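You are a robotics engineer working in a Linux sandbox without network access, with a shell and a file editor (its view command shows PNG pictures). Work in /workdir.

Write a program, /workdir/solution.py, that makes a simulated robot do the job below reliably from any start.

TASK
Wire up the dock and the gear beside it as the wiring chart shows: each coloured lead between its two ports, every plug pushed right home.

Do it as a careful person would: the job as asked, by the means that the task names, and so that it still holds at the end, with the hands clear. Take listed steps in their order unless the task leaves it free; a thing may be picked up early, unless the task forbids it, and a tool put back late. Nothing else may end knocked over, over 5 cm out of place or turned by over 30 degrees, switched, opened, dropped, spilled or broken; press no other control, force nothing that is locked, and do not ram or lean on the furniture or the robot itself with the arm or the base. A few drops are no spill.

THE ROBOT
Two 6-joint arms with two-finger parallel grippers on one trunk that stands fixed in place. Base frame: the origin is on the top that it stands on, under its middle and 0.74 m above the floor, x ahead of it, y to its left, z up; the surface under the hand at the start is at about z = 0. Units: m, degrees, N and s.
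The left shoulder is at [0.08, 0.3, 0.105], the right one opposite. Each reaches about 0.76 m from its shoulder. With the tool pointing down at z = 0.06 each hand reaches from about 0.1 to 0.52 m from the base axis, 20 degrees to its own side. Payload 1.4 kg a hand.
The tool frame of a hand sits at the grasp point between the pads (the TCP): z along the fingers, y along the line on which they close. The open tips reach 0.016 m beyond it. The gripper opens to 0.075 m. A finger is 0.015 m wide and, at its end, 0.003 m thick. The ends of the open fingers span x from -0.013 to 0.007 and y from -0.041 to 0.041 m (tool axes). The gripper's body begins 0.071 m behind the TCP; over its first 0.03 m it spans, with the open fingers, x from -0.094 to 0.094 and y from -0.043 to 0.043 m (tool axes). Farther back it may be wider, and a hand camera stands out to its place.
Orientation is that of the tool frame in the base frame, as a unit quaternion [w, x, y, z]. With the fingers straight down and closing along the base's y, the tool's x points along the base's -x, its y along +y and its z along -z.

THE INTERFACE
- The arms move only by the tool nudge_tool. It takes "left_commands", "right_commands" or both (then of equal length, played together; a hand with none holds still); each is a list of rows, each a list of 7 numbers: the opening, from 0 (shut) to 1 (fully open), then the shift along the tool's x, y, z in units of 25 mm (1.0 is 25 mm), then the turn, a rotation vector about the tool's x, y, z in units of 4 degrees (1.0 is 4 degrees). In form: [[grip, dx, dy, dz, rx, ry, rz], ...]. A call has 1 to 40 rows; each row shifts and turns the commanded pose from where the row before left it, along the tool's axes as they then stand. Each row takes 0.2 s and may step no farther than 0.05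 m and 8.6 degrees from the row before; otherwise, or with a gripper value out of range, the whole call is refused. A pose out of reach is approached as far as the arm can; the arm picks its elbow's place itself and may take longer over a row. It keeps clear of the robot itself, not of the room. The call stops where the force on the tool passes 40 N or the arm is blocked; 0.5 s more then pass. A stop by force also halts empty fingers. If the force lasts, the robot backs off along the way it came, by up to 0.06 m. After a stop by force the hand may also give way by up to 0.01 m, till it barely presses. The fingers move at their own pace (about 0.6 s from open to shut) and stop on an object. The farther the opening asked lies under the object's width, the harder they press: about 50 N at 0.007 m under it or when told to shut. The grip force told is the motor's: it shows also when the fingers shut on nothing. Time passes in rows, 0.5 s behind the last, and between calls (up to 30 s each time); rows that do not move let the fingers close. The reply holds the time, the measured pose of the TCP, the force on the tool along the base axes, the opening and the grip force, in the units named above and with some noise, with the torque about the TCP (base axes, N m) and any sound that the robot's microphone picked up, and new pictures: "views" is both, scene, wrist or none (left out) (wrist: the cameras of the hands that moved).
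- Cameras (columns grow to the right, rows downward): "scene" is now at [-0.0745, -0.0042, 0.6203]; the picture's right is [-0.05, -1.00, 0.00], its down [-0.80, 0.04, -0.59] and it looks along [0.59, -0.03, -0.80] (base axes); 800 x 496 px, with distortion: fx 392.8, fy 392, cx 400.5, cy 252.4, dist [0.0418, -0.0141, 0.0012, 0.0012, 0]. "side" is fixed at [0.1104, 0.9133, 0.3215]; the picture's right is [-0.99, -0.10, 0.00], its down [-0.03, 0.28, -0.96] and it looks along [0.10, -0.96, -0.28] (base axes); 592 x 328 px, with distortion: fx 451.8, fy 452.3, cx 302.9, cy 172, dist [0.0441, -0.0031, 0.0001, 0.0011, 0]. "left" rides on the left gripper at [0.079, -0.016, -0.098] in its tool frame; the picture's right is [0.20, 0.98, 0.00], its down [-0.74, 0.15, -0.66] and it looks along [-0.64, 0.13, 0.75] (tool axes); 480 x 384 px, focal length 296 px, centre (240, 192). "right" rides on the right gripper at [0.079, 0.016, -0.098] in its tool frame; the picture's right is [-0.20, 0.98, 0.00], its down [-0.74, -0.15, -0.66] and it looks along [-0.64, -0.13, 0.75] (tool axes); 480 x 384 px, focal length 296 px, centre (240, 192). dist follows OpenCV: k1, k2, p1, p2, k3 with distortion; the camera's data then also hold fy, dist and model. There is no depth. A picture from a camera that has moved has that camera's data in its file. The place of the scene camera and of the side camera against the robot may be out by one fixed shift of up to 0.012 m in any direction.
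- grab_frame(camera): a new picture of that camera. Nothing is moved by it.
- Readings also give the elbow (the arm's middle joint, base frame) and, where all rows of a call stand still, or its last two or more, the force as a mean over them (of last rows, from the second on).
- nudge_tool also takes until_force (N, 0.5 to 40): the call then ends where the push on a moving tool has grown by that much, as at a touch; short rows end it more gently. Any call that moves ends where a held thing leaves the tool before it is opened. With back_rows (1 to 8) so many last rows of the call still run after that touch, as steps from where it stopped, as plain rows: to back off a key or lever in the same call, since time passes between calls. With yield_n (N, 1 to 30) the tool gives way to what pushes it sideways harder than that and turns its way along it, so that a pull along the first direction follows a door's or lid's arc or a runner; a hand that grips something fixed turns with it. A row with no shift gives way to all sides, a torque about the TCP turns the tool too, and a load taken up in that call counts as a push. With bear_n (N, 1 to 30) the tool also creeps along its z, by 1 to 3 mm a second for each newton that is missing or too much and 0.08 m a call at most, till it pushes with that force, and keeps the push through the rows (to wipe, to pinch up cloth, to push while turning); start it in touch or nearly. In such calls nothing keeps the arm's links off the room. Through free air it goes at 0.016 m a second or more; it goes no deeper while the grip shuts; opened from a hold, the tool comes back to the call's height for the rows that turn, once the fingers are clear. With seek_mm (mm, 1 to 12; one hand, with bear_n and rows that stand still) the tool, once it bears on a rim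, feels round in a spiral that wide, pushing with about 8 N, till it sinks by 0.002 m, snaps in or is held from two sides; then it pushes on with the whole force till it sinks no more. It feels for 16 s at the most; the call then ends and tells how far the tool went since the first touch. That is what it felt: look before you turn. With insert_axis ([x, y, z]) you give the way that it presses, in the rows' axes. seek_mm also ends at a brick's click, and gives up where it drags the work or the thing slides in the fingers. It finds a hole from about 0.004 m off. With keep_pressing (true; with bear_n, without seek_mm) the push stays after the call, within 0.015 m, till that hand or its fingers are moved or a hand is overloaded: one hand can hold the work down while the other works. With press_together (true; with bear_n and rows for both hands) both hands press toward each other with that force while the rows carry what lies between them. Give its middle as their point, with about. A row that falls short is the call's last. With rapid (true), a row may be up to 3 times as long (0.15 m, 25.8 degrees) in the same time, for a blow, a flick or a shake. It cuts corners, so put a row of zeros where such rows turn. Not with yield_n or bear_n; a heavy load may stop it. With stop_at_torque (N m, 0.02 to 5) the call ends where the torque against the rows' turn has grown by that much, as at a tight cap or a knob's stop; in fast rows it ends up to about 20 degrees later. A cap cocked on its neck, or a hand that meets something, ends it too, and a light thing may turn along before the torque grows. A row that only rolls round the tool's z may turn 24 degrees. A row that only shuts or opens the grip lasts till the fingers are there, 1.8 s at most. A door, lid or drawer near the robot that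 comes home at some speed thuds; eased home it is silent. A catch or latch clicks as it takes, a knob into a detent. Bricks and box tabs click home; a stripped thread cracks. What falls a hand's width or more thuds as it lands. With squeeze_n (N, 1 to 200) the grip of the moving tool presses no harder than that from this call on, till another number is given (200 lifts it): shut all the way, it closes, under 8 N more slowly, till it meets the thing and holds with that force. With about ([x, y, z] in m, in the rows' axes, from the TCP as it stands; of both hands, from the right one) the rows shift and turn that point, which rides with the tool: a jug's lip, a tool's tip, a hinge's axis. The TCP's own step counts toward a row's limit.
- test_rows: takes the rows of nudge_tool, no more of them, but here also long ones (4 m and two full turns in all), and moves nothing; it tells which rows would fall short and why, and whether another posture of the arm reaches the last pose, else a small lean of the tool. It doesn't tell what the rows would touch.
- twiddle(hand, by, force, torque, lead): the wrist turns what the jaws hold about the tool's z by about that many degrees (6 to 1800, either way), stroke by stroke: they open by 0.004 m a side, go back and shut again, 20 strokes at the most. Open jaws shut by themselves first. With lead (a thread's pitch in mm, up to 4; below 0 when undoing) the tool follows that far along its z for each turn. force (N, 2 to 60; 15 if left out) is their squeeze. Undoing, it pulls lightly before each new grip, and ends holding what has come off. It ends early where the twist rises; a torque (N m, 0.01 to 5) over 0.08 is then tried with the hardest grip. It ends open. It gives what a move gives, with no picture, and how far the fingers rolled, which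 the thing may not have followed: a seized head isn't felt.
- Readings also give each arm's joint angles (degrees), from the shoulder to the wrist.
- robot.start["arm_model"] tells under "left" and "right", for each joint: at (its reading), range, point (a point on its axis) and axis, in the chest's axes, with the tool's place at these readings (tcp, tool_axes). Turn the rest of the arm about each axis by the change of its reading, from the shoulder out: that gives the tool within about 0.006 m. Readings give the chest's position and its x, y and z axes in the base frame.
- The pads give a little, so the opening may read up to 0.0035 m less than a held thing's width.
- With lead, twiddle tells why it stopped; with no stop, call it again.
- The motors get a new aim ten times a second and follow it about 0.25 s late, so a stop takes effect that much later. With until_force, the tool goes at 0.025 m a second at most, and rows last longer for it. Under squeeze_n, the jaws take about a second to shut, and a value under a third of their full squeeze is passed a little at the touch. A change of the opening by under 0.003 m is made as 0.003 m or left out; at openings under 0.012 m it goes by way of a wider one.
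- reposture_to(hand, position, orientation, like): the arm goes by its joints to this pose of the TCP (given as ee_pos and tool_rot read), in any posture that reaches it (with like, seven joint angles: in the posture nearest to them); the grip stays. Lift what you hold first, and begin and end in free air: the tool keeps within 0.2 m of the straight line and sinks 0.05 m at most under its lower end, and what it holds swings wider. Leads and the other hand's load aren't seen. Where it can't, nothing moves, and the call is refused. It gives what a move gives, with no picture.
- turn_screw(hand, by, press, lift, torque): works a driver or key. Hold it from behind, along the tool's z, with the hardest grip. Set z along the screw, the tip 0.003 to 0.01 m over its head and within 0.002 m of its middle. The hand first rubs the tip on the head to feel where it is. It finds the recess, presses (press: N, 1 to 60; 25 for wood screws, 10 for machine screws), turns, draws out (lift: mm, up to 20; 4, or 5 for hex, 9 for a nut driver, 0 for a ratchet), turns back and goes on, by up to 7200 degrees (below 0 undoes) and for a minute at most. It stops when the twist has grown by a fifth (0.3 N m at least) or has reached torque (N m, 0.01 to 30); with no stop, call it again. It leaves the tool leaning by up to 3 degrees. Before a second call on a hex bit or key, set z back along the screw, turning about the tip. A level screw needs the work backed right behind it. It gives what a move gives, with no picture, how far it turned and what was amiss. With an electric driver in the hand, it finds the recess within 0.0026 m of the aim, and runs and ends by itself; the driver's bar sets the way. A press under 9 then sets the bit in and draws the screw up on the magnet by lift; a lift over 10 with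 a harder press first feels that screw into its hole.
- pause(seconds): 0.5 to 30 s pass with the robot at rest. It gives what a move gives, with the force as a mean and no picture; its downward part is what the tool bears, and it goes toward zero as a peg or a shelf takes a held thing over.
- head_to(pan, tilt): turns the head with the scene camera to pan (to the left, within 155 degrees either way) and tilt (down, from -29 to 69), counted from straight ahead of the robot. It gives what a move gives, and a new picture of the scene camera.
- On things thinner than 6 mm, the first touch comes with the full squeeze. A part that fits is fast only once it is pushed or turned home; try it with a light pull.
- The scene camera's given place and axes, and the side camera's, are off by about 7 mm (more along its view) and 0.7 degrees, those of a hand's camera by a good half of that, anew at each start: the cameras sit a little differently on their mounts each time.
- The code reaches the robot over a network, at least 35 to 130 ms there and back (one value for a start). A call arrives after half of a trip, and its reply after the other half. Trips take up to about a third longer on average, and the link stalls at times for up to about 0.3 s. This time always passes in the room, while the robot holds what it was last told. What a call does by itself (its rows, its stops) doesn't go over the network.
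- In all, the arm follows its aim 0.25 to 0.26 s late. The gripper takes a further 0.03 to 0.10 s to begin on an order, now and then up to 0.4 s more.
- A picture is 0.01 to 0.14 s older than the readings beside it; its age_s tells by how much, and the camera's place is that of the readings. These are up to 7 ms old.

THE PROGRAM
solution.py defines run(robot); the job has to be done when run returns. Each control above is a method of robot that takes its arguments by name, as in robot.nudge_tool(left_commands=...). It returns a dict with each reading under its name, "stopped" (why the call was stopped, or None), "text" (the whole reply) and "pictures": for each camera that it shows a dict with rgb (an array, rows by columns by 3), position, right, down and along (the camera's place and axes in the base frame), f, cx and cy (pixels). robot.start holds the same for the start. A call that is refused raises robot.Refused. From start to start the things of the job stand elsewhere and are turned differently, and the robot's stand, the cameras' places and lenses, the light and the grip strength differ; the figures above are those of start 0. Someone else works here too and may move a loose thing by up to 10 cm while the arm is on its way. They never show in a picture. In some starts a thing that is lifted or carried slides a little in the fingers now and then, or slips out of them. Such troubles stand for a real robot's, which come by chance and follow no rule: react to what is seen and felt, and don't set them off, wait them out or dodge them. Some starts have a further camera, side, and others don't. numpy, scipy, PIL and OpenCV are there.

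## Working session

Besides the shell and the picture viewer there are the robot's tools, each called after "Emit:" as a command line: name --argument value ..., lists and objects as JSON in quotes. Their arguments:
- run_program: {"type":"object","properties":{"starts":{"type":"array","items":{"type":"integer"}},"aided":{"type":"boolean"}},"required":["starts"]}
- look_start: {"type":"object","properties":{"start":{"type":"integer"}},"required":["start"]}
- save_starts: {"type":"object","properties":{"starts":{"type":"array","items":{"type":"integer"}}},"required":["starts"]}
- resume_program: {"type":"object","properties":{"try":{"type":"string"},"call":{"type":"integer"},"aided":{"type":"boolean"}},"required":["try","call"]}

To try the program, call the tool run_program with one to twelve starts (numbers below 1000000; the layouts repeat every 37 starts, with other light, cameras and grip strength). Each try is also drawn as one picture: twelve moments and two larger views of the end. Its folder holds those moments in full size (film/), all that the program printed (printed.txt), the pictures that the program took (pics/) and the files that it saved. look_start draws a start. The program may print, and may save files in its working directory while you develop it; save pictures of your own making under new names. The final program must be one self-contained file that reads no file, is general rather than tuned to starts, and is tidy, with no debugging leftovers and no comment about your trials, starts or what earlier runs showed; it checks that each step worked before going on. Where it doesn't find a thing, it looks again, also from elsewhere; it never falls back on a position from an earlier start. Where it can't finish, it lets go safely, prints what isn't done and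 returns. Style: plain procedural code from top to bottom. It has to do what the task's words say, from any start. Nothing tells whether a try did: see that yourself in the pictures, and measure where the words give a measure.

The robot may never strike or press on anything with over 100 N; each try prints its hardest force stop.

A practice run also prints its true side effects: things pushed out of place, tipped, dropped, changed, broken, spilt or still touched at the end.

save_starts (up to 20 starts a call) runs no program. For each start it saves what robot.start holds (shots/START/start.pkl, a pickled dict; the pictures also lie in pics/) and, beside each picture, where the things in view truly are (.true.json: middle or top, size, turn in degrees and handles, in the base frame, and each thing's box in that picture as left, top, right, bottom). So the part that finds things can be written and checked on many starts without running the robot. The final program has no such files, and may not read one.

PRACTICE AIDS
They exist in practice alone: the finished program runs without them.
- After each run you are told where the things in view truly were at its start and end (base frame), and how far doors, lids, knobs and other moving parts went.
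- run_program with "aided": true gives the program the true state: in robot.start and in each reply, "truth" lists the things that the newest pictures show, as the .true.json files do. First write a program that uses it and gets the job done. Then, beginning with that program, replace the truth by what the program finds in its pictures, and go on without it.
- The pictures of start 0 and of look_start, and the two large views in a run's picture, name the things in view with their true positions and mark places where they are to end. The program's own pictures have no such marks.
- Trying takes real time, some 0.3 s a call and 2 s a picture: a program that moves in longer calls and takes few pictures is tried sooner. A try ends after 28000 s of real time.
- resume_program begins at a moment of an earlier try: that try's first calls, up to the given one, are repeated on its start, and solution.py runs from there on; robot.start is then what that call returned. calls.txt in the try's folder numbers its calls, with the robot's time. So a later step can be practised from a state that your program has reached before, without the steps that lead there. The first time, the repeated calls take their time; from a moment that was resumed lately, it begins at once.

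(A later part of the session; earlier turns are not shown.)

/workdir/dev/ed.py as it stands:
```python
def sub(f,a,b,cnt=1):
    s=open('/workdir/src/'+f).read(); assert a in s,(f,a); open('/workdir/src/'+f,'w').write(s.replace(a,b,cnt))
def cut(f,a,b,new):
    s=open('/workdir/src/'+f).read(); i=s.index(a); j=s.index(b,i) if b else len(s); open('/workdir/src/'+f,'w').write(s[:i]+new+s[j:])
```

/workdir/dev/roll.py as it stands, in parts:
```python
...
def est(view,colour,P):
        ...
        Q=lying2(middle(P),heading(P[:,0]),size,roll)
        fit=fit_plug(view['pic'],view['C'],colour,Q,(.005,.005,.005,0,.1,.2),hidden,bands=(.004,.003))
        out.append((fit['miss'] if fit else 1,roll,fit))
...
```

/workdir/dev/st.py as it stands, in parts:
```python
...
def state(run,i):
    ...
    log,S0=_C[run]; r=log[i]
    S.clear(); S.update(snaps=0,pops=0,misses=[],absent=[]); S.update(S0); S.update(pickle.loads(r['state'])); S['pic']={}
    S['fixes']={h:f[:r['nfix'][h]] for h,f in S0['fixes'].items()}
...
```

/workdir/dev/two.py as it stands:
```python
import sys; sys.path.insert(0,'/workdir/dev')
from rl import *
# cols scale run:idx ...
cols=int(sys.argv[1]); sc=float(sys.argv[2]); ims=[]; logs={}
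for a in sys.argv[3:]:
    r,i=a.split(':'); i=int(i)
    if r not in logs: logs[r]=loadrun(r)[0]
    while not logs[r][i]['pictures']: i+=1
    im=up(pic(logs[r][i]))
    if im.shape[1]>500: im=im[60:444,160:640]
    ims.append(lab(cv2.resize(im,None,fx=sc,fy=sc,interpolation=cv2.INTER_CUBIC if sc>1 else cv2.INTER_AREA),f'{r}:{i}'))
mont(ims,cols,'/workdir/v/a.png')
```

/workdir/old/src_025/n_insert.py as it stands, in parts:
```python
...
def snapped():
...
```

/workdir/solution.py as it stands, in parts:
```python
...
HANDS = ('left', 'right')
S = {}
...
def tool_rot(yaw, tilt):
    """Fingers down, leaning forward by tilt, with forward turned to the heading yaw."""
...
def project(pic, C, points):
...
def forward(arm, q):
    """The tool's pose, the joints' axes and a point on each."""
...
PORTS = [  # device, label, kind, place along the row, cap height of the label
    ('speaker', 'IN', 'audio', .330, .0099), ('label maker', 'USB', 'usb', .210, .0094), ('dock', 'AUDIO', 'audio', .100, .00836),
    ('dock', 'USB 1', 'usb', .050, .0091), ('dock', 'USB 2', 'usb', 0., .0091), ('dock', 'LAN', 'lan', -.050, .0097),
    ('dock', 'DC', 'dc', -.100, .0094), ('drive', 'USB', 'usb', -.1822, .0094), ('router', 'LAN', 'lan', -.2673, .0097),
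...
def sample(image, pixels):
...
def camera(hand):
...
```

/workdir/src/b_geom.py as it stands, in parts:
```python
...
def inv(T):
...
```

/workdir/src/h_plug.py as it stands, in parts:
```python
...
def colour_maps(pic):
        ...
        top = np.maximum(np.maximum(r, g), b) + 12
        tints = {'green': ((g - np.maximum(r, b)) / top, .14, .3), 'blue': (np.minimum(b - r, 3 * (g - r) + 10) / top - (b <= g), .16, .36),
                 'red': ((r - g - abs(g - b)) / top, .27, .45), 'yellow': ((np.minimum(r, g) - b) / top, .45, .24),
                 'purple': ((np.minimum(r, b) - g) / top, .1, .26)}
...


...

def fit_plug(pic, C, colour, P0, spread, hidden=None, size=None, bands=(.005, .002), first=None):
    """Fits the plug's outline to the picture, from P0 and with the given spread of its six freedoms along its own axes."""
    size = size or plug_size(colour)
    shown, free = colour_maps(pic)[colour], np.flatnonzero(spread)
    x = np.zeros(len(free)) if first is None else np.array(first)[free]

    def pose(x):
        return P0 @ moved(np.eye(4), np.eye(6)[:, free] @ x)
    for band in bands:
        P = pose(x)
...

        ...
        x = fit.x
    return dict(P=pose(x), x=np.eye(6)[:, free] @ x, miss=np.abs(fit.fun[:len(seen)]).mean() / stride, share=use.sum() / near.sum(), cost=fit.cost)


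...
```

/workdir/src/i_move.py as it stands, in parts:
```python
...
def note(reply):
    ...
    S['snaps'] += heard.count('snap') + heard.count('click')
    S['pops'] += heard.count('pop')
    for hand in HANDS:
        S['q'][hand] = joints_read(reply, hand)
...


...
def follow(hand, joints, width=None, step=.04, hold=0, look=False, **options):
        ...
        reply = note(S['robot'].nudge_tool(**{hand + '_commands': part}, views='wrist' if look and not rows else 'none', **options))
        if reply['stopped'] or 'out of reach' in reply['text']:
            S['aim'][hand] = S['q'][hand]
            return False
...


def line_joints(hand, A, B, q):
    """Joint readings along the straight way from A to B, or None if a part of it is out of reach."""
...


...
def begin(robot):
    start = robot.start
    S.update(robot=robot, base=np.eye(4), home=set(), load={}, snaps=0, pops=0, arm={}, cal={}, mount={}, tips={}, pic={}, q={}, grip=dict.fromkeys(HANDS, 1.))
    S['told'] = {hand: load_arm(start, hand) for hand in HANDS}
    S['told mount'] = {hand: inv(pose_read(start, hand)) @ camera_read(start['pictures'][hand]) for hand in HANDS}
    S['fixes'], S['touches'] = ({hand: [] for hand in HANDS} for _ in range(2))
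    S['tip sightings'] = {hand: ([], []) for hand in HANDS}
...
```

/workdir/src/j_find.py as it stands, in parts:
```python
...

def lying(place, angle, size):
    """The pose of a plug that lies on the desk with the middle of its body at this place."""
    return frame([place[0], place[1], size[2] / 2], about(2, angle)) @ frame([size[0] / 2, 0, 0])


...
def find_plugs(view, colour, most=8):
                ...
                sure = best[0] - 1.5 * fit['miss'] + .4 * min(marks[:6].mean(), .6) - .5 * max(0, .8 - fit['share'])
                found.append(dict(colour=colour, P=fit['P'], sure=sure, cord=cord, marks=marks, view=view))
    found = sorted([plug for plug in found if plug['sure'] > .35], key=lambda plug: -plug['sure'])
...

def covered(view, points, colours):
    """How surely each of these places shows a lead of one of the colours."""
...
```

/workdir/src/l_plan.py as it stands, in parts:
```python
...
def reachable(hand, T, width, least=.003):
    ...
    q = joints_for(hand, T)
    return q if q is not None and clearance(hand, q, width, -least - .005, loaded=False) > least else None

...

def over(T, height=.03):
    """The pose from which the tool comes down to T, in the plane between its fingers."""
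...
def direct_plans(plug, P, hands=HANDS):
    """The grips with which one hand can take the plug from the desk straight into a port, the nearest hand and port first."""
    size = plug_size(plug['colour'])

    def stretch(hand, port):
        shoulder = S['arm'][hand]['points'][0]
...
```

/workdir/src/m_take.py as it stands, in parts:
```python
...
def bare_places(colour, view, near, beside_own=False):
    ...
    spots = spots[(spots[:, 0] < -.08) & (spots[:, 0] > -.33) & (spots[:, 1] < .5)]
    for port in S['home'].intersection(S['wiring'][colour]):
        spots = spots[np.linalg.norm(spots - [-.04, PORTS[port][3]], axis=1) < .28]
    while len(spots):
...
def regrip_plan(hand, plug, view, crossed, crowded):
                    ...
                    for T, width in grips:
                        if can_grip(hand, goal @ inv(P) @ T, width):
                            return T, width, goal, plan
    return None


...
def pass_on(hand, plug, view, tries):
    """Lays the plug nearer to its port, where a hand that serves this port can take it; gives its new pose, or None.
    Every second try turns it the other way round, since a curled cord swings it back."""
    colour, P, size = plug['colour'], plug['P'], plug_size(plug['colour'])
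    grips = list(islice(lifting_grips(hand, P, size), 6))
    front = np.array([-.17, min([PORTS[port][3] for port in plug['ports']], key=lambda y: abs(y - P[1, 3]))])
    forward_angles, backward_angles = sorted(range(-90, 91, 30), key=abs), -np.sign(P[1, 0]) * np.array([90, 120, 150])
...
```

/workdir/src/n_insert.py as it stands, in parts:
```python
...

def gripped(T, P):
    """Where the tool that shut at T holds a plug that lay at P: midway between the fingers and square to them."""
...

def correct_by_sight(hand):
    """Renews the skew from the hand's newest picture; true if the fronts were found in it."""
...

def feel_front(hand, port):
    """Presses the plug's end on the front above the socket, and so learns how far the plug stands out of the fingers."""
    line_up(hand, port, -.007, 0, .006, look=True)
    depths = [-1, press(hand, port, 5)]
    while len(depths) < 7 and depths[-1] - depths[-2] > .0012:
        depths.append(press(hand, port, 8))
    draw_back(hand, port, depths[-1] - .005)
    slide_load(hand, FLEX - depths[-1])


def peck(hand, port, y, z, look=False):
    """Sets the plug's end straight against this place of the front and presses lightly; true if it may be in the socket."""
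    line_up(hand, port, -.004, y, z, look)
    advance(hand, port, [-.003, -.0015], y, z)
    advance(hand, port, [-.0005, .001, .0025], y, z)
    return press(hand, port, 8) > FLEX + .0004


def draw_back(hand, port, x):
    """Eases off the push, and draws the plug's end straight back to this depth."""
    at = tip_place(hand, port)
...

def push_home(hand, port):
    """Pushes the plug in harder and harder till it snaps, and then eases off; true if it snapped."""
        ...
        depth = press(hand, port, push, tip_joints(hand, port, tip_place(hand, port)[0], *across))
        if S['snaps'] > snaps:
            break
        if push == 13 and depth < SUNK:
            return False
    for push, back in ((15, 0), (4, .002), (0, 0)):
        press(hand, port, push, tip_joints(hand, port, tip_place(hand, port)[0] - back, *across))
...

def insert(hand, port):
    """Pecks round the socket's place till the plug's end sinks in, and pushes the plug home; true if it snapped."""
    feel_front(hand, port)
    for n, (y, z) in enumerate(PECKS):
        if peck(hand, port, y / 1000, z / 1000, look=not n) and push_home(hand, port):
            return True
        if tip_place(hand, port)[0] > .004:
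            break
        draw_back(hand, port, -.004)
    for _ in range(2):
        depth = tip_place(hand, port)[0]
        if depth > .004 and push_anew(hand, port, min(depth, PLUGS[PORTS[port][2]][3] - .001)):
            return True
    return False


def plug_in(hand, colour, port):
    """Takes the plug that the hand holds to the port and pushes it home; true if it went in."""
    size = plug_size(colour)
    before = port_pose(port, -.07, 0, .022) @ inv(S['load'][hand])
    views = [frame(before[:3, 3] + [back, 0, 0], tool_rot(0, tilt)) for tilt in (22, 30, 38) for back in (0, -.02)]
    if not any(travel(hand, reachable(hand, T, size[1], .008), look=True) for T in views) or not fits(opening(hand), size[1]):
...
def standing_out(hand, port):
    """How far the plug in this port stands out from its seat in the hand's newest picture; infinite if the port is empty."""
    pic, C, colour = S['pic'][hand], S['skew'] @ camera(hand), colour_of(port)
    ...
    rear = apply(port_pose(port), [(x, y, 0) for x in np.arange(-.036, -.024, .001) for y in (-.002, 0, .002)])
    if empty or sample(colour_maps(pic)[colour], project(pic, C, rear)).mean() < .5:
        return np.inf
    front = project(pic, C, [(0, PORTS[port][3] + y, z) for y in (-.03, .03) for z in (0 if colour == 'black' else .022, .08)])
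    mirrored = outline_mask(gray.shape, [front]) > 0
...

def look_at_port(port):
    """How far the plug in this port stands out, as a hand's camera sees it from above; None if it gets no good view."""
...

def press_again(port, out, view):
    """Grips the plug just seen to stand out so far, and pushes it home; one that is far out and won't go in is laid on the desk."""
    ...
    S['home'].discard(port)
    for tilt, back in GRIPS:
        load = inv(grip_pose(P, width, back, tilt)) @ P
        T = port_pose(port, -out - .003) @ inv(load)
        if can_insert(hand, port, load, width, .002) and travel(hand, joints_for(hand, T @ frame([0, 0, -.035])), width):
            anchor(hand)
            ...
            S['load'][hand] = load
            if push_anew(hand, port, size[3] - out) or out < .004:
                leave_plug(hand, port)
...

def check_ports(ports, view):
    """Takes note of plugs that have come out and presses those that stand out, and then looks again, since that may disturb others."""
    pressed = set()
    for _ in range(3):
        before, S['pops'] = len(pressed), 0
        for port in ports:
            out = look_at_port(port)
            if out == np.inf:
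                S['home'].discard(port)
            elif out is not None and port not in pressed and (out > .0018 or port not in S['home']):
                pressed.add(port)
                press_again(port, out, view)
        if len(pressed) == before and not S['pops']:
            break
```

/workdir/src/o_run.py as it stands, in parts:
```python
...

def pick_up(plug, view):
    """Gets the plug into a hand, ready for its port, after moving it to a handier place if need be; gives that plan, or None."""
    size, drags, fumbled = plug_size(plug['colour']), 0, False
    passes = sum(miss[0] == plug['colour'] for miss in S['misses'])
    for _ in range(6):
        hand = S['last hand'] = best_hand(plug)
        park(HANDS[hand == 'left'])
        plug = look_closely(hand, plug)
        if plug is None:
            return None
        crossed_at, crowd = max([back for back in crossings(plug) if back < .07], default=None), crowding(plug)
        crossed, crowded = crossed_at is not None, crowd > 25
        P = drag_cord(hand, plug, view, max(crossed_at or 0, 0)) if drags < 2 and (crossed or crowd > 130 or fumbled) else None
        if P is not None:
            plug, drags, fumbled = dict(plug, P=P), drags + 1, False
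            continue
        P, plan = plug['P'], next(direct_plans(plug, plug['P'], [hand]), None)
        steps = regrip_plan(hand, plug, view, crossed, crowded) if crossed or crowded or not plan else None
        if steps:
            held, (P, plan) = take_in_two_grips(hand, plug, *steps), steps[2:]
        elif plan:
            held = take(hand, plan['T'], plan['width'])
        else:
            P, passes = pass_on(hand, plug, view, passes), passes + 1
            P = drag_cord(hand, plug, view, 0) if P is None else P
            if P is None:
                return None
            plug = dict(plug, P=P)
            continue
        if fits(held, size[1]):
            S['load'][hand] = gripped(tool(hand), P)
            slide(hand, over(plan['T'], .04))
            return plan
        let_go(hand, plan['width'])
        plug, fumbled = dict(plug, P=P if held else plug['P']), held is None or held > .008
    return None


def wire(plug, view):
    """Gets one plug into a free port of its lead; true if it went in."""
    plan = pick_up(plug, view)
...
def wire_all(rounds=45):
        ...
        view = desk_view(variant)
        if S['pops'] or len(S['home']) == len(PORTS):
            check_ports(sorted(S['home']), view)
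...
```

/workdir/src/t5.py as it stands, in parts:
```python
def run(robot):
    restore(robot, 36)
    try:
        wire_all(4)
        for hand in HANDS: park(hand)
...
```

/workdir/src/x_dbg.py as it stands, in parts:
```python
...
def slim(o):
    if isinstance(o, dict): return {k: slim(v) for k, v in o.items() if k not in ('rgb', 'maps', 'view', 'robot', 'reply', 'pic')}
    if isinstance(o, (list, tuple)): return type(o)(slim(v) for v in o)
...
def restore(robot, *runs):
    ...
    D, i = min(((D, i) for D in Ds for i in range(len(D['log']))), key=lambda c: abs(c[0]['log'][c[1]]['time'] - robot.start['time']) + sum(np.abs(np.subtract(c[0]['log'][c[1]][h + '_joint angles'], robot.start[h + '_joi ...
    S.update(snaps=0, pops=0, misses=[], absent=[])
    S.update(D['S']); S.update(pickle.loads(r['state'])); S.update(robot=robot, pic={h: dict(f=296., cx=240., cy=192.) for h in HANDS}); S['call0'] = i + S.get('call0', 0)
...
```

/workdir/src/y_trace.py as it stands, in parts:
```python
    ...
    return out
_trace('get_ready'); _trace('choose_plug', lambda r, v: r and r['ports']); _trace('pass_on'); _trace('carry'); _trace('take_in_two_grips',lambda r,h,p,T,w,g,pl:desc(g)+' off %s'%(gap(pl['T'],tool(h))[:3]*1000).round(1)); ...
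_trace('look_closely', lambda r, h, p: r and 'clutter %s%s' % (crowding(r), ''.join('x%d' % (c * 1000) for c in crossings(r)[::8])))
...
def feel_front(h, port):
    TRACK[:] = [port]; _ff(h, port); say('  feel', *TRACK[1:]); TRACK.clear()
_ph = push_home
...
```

```bash
cd /workdir && python3 - <<'EOF'
exec(open('/workdir/dev/ed.py').read())
sub('h_plug.py','''def fit_plug(pic, C, colour, P0, spread, hidden=None, size=None, bands=(.005, .002), first=None):
    """Fits the plug's outline to the picture, from P0 and with the given spread of its six freedoms along its own axes."""
    size = size or plug_size(colour)
    shown, free = colour_maps(pic)[colour], np.flatnonzero(spread)
    x = np.zeros(len(free)) if first is None else np.array(first)[free]

    def pose(x):
        return P0 @ moved(np.eye(4), np.eye(6)[:, free] @ x)
    for band in bands:''','''def fit_plug(pic, C, colour, P0, spread, hidden=None):
    """Fits the plug's outline to the picture, from P0 and with the given spread of its six freedoms along its level axes."""
    size, shown, free = plug_size(colour), colour_maps(pic)[colour], np.flatnonzero(spread)
    x, level = np.zeros(len(free)), frame(P0[:3, 3], about(2, heading(P0[:, 0])))

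    def pose(x):
        return level @ moved(inv(level) @ P0, np.eye(6)[:, free] @ x)
    for band in (.005, .002):''')
sub('h_plug.py',"return dict(P=pose(x), x=np.eye(6)[:, free] @ x, miss=np.abs(fit.fun[:len(seen)]).mean() / stride, share=use.sum() / near.sum(), cost=fit.cost)","return dict(P=pose(x), miss=np.abs(fit.fun[:len(seen)]).mean() / stride, share=use.sum() / near.sum())")
EOF
grep -n "fit_plug(" src/*.py | cut -c1-150; sed -i 's/(.005,.005,.005,0,.1,.2),hidden,bands=(.004,.003))/(.005,.005,0,0,0,.2),hidden)/' dev/roll.py;  python3 dev/roll.py 5 39_26:231 39_30:748 39_30:761 39_30:770 39_30:793 39_30:861 39_30:933 39_30:956 39_30:1037 39_30:1074 39_21:260 39_21:280 39_21:381 39_21:388 39_21:397 39_21:404 39_21:536 39_21:661 39_21:671 39_26:583 39_21:819 39_21:826 39_21:797 39_21:1000 39_21:1160 | cut -d'|' -f1
```

```text
src/h_plug.py:68:def fit_plug(pic, C, colour, P0, spread, hidden=None):
src/j_find.py:114:            fit = fit_plug(view['pic'], C, colour, P, (.005, .005, 0, 0, 0, .2), hidden)
src/n_insert.py:200:    fit = fit_plug(pic, C, colour, port_pose(port, -.002), (.005, .001, .0003, 0, .01, .04), mirrored | finger_mask(hand))
39_26:231 red 0 94 98 79 93 60 47 72 162 298 285 202 117 
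39_30:748 red -30 236 301 221 124 128 164 158 151 188 200 183 195 
39_30:761 red -15 339 343 365 293 267 341 320 313 332 386 419 365 
39_30:770 red -15 293 350 262 185 183 205 225 233 215 231 216 239 
39_30:793 red -45 194 93 59 98 176 159 139 167 209 247 301 317 
39_30:861 red -45 300 166 145 254 261 244 240 236 247 264 258 279 
39_30:933 red -45 313 147 52 104 136 132 136 179 202 178 208 273 
39_30:956 red -45 172 123 87 188 230 233 213 244 272 275 233 156 
39_30:1037 red -30 346 266 189 164 197 237 261 255 264 267 271 295 
39_30:1074 red 45 302 301 302 296 292 314 261 242 219 259 356 328 
39_21:260 yellow 0 144 208 232 186 126 108 160 206 199 154 149 148 
39_21:280 yellow 15 120 96 148 203 117 93 85 127 236 281 162 109 
39_21:381 yellow 0 122 217 253 240 176 103 179 239 252 223 110 110 
39_21:388 yellow 90 138 229 251 217 155 112 193 250 243 198 101 88 
39_21:397 yellow 75 203 227 194 109 108 173 220 212 150 101 94 153 
39_21:404 yellow 30 210 126 120 142 155 209 138 88 119 140 186 300 
39_21:536 yellow 0 107 182 196 172 96 76 134 185 193 135 114 140 
39_21:661 yellow 75 199 194 219 188 178 173 170 181 182 178 168 254 
39_21:671 yellow -15 149 132 151 167 92 115 107 157 179 127 116 211 
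39_26:583 blue 0 183 151 178 176 132 90 141 181 178 153 181 341 
39_21:819 black 15 162 166 150 109 127 121 
39_21:826 black 30 141 232 215 123 100 111 
39_21:797 black 15 145 155 123 79 129 97 
39_21:1000 green 0 171 121 119 130 127 177 
39_21:1160 green 0 166 142 99 129 105 145 
```

```bash
cd /workdir && W=150 ./lg 39_21 1011 1037; W=150 ./lg 39_26 428 435; W=150 ./lg 39_34 456 463; rm -f v/a.png; python3 dev/two.py 4 0.68 39_21:1000 39_21:1011 39_21:1024 39_21:1037 39_26:428 39_26:435 39_34:456 39_34:463
```

```text
1011 look_closely left -> green [-214.4 410 6] yaw 111.6 sure 1.10 clutter 17
1015 take left 0.0230 -> 0.0000 off [-2.6 7.1 8.8] F [1 -7 20]
1015 carry left 0.0230 -> False
1017 pass_on left 1 -> None
1021 take left 0.0150 -> 0.0000 off [1 4.2 2.4] F [-2 2 11]
1023 drag_cord left 0 -> [-214.4 410 6] yaw 111.6
1024 look_closely left -> green [-215.1 417.9 6] yaw 117.6 sure 1.11 clutter 0
1028 take left 0.0230 -> 0.0000 off [-4.1 7.9 9] F [4 -6 20]
1028 carry left 0.0230 -> False
1030 pass_on left 2 -> None
1034 take left 0.0150 -> 0.0000 off [2 4.4 2.3] F [-1 0 13]
1036 drag_cord left 0 -> [-215.1 417.9 6] yaw 117.6
1037 look_closely left -> green [-194.1 429.7 6] yaw 104.6 sure 1.13 clutter 1
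428 look_closely left -> green [-10.2 363.7 6] yaw 63.6 sure 1.00 clutter 0
432 take left 0.0204 -> 0.0000 off [0.3 -2.8 4.8] F [-5 3 11]
432 carry left 0.0204 -> False
432 take_in_two_grips left 0.0204 -> None [-75.7 365.3 6] yaw 72.0 off [62.3 10.7 6.3]
435 look_closely left -> green [-11.3 361.7 6] yaw 63.7 sure 1.01 clutter 1
456 look_closely left -> green [-45.5 139.3 6] yaw 36.7 sure 0.66 clutter 57
460 take left 0.0230 -> 0.0000 off [3.8 -0.3 1] F [-1 0 4]
460 carry left 0.0230 -> False
460 take_in_two_grips left 0.0230 -> None [-86.7 174.2 6] yaw 36.0 off [57 -26.8 6.3]
463 look_closely left -> green [-58.3 156.5 6] yaw 51.2 sure 0.60 clutter 116
```

View /workdir/v/a.png

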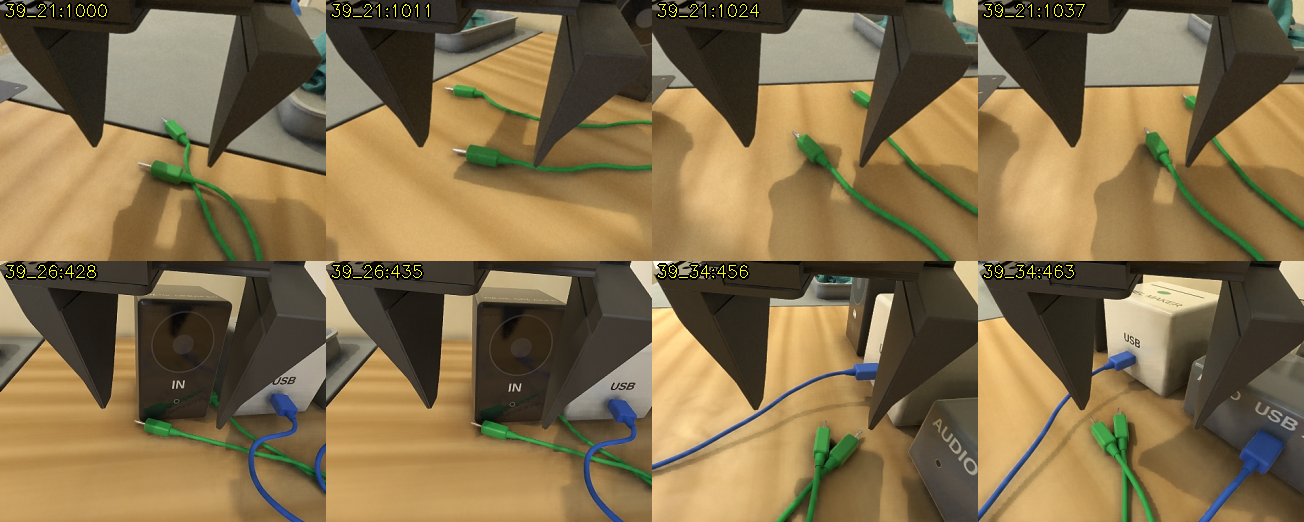

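```bash
cd /workdir && cp -r src old/src_039 && python3 - <<'EOF'
exec(open('/workdir/dev/ed.py').read())
# yellow when overexposed
sub('h_plug.py',"""        tints = {'green'""","""        glare = np.clip((rgb[..., :2].min(2) - 235) / 80, 0, 1)
        tints = {'green'""")
sub('h_plug.py',"""'yellow': ((np.minimum(r, g) - b) / top, .45, .24),""","""'yellow': ((np.minimum(r, g) - b) / top + glare, .45, .24),""")
# notes
sub('i_move.py',"""    S['pops'] += heard.count('pop')
""","""    S['stops'] += bool(reply['stopped'])
    if 'pop' in heard:
        S['popped'], S['snapped'] = True, set()
""")
sub('i_move.py',"""        if reply['stopped'] or 'out of reach' in reply['text']:
""","""        if 'out of reach' in reply['text']:
            S['refused'][hand].append(q)
        if reply['stopped'] or 'out of reach' in reply['text']:
""")
sub('i_move.py',"""    S.update(robot=robot, base=np.eye(4), home=set(), load={}, snaps=0, pops=0, arm={}, cal={}, mount={}, tips={}, pic={}, q={}, grip=dict.fromkeys(HANDS, 1.))
""","""    S.update(robot=robot, base=np.eye(4), arm={}, cal={}, mount={}, tips={}, pic={}, q={}, load={}, grip=dict.fromkeys(HANDS, 1.))
    S.update(home=set(), snapped=set(), snaps=0, stops=0, popped=False)
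""")
sub('i_move.py',"""    S['fixes'], S['touches'] = ({hand: [] for hand in HANDS} for _ in range(2))""","""    S['fixes'], S['touches'], S['refused'] = ({hand: [] for hand in HANDS} for _ in range(3))""")
sub('i_move.py',"""def line_joints(""",'''def robot_allows(hand, q):
    """False if the robot has refused to go to these joints, or says that it would: it keeps its hands well off its feet."""
    if any(np.abs(q - other).max() < .06 for other in S['refused'][hand]):
        return False
    if np.linalg.norm(arm_balls(hand, q, OPEN, False)[0][:-10, :2] - S['arm'][hand]['points'][0, :2], axis=1).min() > .135:
        return True
    high = np.r_[q[0], np.radians([10, 90, 80]), q[4:]]
    poses = [forward(S['told'][hand], joints)[0] for joints in np.r_[np.linspace(S['aim'][hand], high, 5), np.linspace(high, q, 4)[1:]]]
    rows = [row_between(A, B, .5) for A, B in zip(poses, poses[1:])]
    try:
        return f'{len(rows)} (row' not in S['robot'].test_rows(**{hand + '_commands': rows})['text']
    except S['robot'].Refused:
        return True


def line_joints(''')
sub('l_plan.py',"""    return q if q is not None and clearance(hand, q, width, -least - .005, loaded=False) > least else None""",
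"""    return q if q is not None and clearance(hand, q, width, -least - .005, loaded=False) > least and robot_allows(hand, q) else None""")
# rolled plugs
sub('j_find.py','''def lying(place, angle, size):
    """The pose of a plug that lies on the desk with the middle of its body at this place."""
    return frame([place[0], place[1], size[2] / 2], about(2, angle)) @ frame([size[0] / 2, 0, 0])
''','''def lying(place, angle, size, roll=0):
    """The pose of a plug that lies on the desk with the middle of its body at this place."""
    height = ROUNDING + np.abs(about(0, roll)[2, 1:]) @ (np.array(size[1:3]) / 2 - ROUNDING)
    return frame([place[0], place[1], height], about(2, angle) @ about(0, roll)) @ frame([size[0] / 2, 0, 0])


def roll_of(P):
    return np.degrees(np.arctan2(P[2, 1], P[2, 2]))
''')
sub('j_find.py',"""found.append(dict(colour=colour, P=fit['P'], sure=sure, cord=cord, marks=marks, view=view))""","""found.append(dict(colour=colour, P=fit['P'], sure=sure, cord=cord, marks=marks, view=view, hidden=hidden))""")
sub('j_find.py','''def covered(''','''def rolled_pose(plug, held):
    """How a plug lies that its twisted cord may have rolled, given the wrong width that a grip on it has read."""
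    view, P, size = plug['view'], plug['P'], plug_size(plug['colour'])
    edgewise, poses = abs(held + .001 - size[2]) < .001, [(np.inf, P)]
    for roll in (0, 30, -30, 45) + (-45, 60, -60) * (size[1] > size[2]) + (90,) * int(edgewise):
        fit = fit_plug(view['pic'], view['C'], plug['colour'], lying(middle(P), heading(P[:, 0]), size, roll), (.005, .005, 0, 0, 0, .2), plug['hidden'])
        poses += [(fit['miss'] * (1 if roll else 1.2 if edgewise else .85), fit['P'])] if fit else []
    return min(poses, key=lambda pose: pose[0])[1]


def covered(''')
sub('l_plan.py',"""    size = plug_size(plug['colour'])

    def stretch""","""    size, roll = plug_size(plug['colour']), roll_of(P)

    def stretch""")
sub('l_plan.py',"""        for tilt, back in GRIPS:
            width = size[1] + .011
            T = grip_pose(P, width, back, tilt)
            if can_grip(hand, T, width) and can_insert(hand, port, inv(T) @ P, size[1] + .005, .0035):""","""        for tilt, back in GRIPS if abs(roll) < 50 else ():
            width = size[1] + .011
            T = grip_pose(P, size[1] + .004 if abs(roll) > 1 else width, back, tilt, .8 * roll)
            if can_grip(hand, T, width) and can_insert(hand, port, gripped(T, P), size[1] + .005, .0035):""")
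g=open('/workdir/src/n_insert.py').read(); a=g.index('def gripped('); b=g.index('def correct_by_sight'); fn=g[a:b]
sub('n_insert.py',fn,''); sub('l_plan.py','def over(',fn+'def over(')
sub('m_take.py','''    Every second try turns it the other way round, since a curled cord swings it back."""
    colour, P, size = plug['colour'], plug['P'], plug_size(plug['colour'])
    grips = list(islice(lifting_grips(hand, P, size), 6))
''','''    Every second try turns it the other way round, since a curled cord swings it back. One that stands on edge is tipped over."""
    colour, size, roll = plug['colour'], plug_size(plug['colour']), abs(roll_of(plug['P']))
    P = lying(middle(plug['P']), heading(plug['P'][:, 0]), size)
    tip_over = frame([0, 0, .008], about(0, 45 * (-1) ** tries)) if roll > 50 else np.eye(4)
    grips = list(islice(lifting_grips(hand, P, size), 6))
''')
sub('m_take.py',"""                if can_grip(hand, goal @ inv(P) @ T, width):
                    if min(steps_needed(other, plug, goal) for other in HANDS) > (angles is backward_angles):
                        break
                    done = carry(hand, P, T, width, goal)""","""                if can_grip(hand, goal @ tip_over @ inv(P) @ T, width):
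                    if min(steps_needed(other, plug, goal) for other in HANDS) > (angles is backward_angles):
                        break
                    done = carry(hand, P, T, width, goal @ tip_over)""")
sub('m_take.py',"""    for port in S['home'].intersection(S['wiring'][colour]):
        spots = spots[np.linalg.norm(spots - [-.04""","""    spots = spots[cdist(spots, [S['arm'][hand]['points'][0, :2] for hand in HANDS]).min(1) > .18]
    for port in S['home'].intersection(S['wiring'][colour]):
        spots = spots[np.linalg.norm(spots - [-.04""")
cut('o_run.py','def pick_up(','def wire(','''def pick_up(plug, view):
    """Gets the plug into a hand, ready for its port, after moving it to a handier place if need be; gives that plan, or None."""
    size, drags, fumble = plug_size(plug['colour']), 0, None
    passes = sum(miss[0] == plug['colour'] for miss in S['misses'])
    for _ in range(7):
        hand = S['last hand'] = best_hand(plug)
        park(HANDS[hand == 'left'])
        plug = look_closely(hand, plug)
        if plug is None:
            return None
        crossed_at, crowd = max([back for back in crossings(plug) if back < .07], default=None), crowding(plug)
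        plug['P'] = rolled_pose(plug, fumble) if fumble else plug['P']
        crossed, crowded, rolled = crossed_at is not None, crowd > 25, abs(roll_of(plug['P'])) > 1
        stuck, fumble = crossed or crowd > 130 or fumble is not None and not rolled, None
        P = drag_cord(hand, plug, view, max(crossed_at or 0, 0)) if stuck and drags < 2 else None
        if P is not None:
            plug, drags = dict(plug, P=P), drags + 1
            continue
        P, plan = plug['P'], next(direct_plans(plug, plug['P'], [hand]), None)
        steps = regrip_plan(hand, plug, view, crossed, crowded) if (crossed or crowded or not plan) and not rolled else None
        if steps:
            held, (P, plan) = take_in_two_grips(hand, plug, *steps), steps[2:]
        elif plan:
            held = take(hand, plan['T'], plan['width'])
        else:
            P, passes = pass_on(hand, plug, view, passes), passes + 1
            P = drag_cord(hand, plug, view, 0) if P is None else P
            if P is None:
                return None
            plug = dict(plug, P=P)
            continue
        if fits(held, size[1]):
            S['load'][hand] = gripped(tool(hand), P)
            slide(hand, over(plan['T'], .04))
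            return plan
        let_go(hand, plan['width'])
        plug = dict(plug, P=lying(middle(P if held else plug['P']), heading((P if held else plug['P'])[:, 0]), size))
        fumble = 0 if held is None else held if held > .008 else None
    return None


''')
# feeling the front
cut('n_insert.py','def feel_front(','def peck(','''def feel_front(hand, port):
    """Presses the plug's end on the front above the socket, and so learns how far the plug stands out of the fingers; true if it met the front."""
    for _ in range(2):
        line_up(hand, port, -.007, 0, .006, look=True)
        depth, push = press(hand, port, 5), 5
        for _ in range(6):
            gain = press(hand, port, push) - depth
            depth += gain
            if push == 8 and gain < .0012:
                draw_back(hand, port, depth - .005)
                slide_load(hand, FLEX - depth)
                return True
            if gain > .004 and tip_place(hand, port)[2] > .02:
                break
            push = 5 if gain > .004 else 8
        slide_load(hand, -depth)
    return False


''')
sub('n_insert.py',"""        if push == 13 and depth < SUNK:
            return False
""","""        if push == 13 and depth < SUNK or astray(hand, port):
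            return False
""")
sub('n_insert.py','''def push_home(''','''def astray(hand, port):
    """True if the hand has gone where it couldn't with the plug's end in the socket."""
    x, y, z = tip_place(hand, port)
    return x > PLUGS[PORTS[port][2]][3] + .01 or np.hypot(y, z) > .011


def push_home(''')
cut('n_insert.py','def insert(','def plug_in(','''def insert(hand, port):
    """Pecks round the socket's place till the plug's end sinks in, and pushes the plug home; true if it snapped."""
    stops = S['stops']
    if not feel_front(hand, port):
        return False
    for n, (y, z) in enumerate(PECKS):
        if S['stops'] > stops:
            return False
        if peck(hand, port, y / 1000, z / 1000, look=not n) and push_home(hand, port):
            return True
        if tip_place(hand, port)[0] > .004:
            break
        draw_back(hand, port, -.004)
    for _ in range(2):
        depth = tip_place(hand, port)[0]
        if depth > .004 and not astray(hand, port) and push_anew(hand, port, min(depth, PLUGS[PORTS[port][2]][3] - .001)):
            return True
    return False


''')
sub('n_insert.py',"""        if S['snaps'] > snaps:
            break""","""        if S['snaps'] > snaps:
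            S['snapped'].add(port)
            break""")
cut('n_insert.py','def look_at_port(','def press_again(','''def look_at_port(port, again=False):
    """How far the plug in this port stands out, as a hand's camera sees it from above; None if it gets no good view."""
    hand = hand_for(port)
    park(HANDS[hand == 'left'])
    stances = ((-.055, .075, 0), (-.06, .09, 0), (-.07, .105, 0), (-.07, .08, 10), (-.08, .09, 20), (-.09, .07, 25), (-.11, .08, 35))
    for (x, z, tilt), yaw in product(stances, (20, -20) if again else (0,)):
        T = frame([0, PORTS[port][3], z], about(2, yaw)) @ frame([x, 0, 0], tool_rot(0, tilt))
        if travel(hand, reachable(hand, T, OPEN, .008), OPEN, look=True):
            fix = sight_row(hand)
            if fix:
                S['skew'] = fix['C'] @ inv(camera(hand))
                return standing_out(hand, port)
    return None


''')
sub('n_insert.py',"""            if push_anew(hand, port, size[3] - out) or out < .004:""","""            if push_anew(hand, port, size[3] - out) or out < .004 or port in S['snapped']:""")
cut('n_insert.py','def check_ports(',None,'''def check_ports(ports, view):
    """Takes note of plugs that have come out and presses those that stand out, and then looks again, since that may disturb others."""
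    pressed = set()
    for _ in range(3):
        before, S['popped'] = len(pressed), False
        for port in ports:
            out, most = look_at_port(port), .003 if port in S['snapped'] else .0018
            if out is not None and most < out and (out < np.inf or port in S['home']):
                out = min(out, look_at_port(port, True) or out)
            if out == np.inf:
                S['home'].discard(port)
            elif out is not None and port not in pressed and (out > most or port not in S['home']):
                pressed.add(port)
                press_again(port, out, view)
        if len(pressed) == before and not S['popped']:
            break
''')
sub('n_insert.py',"""    if empty or sample(colour_maps(pic)[colour], project(pic, C, rear)).mean() < .5:
        return np.inf
""","""    if empty or sample(colour_maps(pic)[colour], project(pic, C, rear)).mean() < .5:
        return np.inf if empty or port not in S['snapped'] else None
""")
sub('n_insert.py','''in the hand's newest picture; infinite if the port is empty."""''','''in the hand's newest picture: infinite if the port is empty, None if unclear."""''')
sub('o_run.py',"if S['pops'] or len","if S['popped'] or len")
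sub('x_dbg.py',"S.update(snaps=0, pops=0, misses=[], absent=[])","S.update(snaps=0, stops=0, popped=False, snapped=set(), refused={h: [] for h in HANDS}, misses=[], absent=[])")
sub('x_dbg.py',"('rgb', 'maps', 'view', 'robot', 'reply', 'pic')","('rgb', 'maps', 'view', 'robot', 'reply', 'pic', 'hidden')")
sub('y_trace.py',"TRACK[:] = [port]; _ff(h, port); say('  feel', *TRACK[1:]); TRACK.clear()","TRACK[:] = [port]; r = _ff(h, port); say('  feel', *TRACK[1:], r); TRACK.clear(); return r")
sub('y_trace.py',"_trace('get_ready');","_trace('rolled_pose'); _trace('get_ready');")
EOF
sed -i "s/S.update(snaps=0,pops=0,misses=\[\],absent=\[\])/S.update(snaps=0,stops=0,popped=False,snapped=set(),refused={h:[] for h in HANDS},misses=[],absent=[])/" dev/st.py; cat >> dev/st.py <<'EOF'
def robot_allows(hand,q): return True
EOF
python3 - <<'EOF'
s=open('/workdir/an').read()
s=s.replace("        elif k=='peck': n+=1","        elif k=='rolled_pose': cur+=' ROLL'+l.split('roll ')[1].split()[0]; odd=True\n        elif k=='peck': n+=1")
s=s.replace("        elif k=='feel': n=0","        elif k=='feel':\n            n=0\n            if w[-1]=='False': cur+=f' NOFEEL{i}'; odd=True")
open('/workdir/an','w').write(s)
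EOF
grep -n "pops" src/*.py; sed -i 's/restore(robot, 36)/restore(robot, 39)/; s/wire_all(4)/wire_all(3)/' src/t5.py; ./mk t5.py; python3 -m pyflakes solution.py 2>/dev/null | head; python3 -c "import ast;ast.parse(open('/workdir/solution.py').read())"; grep -n "^17[0-9]\|^180" runs/039_start9/dbg.txt | cut -c1-100 | tail -4
```

```text
34:176   push True [4.4 0.9 3.7] [6.6 0.6 4.2] [8.3 1.1 5. ] [13.1  0.7  6. ] [12.5  1.2  4.7] [9.6 
35:176 plug_in right black 10 -> True  t 272 
```

Emit:
resume_program --try "runs/039_start9" --call 181

```text
start 9: the program ran to its end; ended at 508 s after 201 calls; force stops 0; side effects: none; picture: runs/041_start9/film.png
truly, at the start (base frame, m): green lead middle [0.357, 0.145, 0.003]; green plug middle [0.358, 0.264, 0.006], turned 15.0 degrees; green plug middle [0.41, 0.27, 0.006], turned 15.0 degrees; blue lead middle [0.231, 0.329, 0.003]; blue plug middle [0.287, 0.464, 0.006], turned -33.0 degrees; blue plug middle [0.327, 0.43, 0.006], turned -33.0 degrees; red lead middle [0.421, -0.085, 0.003]; red plug middle [0.352, 0.036, 0.006], turned 31.0 degrees; red plug middle [0.4, 0.056, 0.006], turned 31.0 degrees; yellow lead middle [0.258, -0.167, 0.003]; yellow plug middle [0.21, -0.026, 0.007], turned 9.0 degrees; yellow plug middle [0.263, -0.026, 0.007], turned 9.0 degrees; black lead middle [0.239, -0.349, 0.003]; black plug middle [0.155, -0.229, 0.007], turned 25.0 degrees; black plug middle [0.205, -0.214, 0.007], turned 25.0 degrees; purple lead middle [0.426, -0.408, 0.003]
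truly, at the end (base frame, m): green lead middle [0.357, 0.145, 0.003]; green plug middle [0.358, 0.264, 0.006], turned 15.0 degrees; green plug middle [0.41, 0.27, 0.006], turned 15.0 degrees; blue lead middle [0.231, 0.329, 0.003]; blue plug middle [0.287, 0.464, 0.006], turned -33.0 degrees; blue plug middle [0.327, 0.43, 0.006], turned -33.0 degrees; red lead middle [0.421, -0.085, 0.003]; red plug middle [0.352, 0.036, 0.006], turned 31.0 degrees; red plug middle [0.4, 0.056, 0.006], turned 31.0 degrees; yellow lead middle [0.261, -0.22, 0.008]; yellow plug middle [0.211, -0.027, 0.007], turned 3.0 degrees; yellow plug middle [0.458, -0.252, 0.03], turned -90.0 degrees; black lead middle [0.34, -0.243, 0.013]; black plug middle [0.456, -0.085, 0.029], turned -90.0 degrees; black plug middle [0.456, -0.396, 0.03], turned -90.0 degrees; purple lead middle [0.319, -0.375, 0.011]
```

```bash
cd /workdir && ./an 41 | cut -c1-400; grep -c test_rows runs/041_start9/calls.txt; cat > src/t2.py <<'EOF'
_run, _wire_all = run, wire_all
def wire_all(): _wire_all(24)
def run(robot):
    try: _run(robot)
    finally: done()
EOF
./mk t2.py
```

```text
== 041_start9 plain 2
182 black(-314,-229,88) Lr183 t119 R119 inr6F@270p13
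39
```

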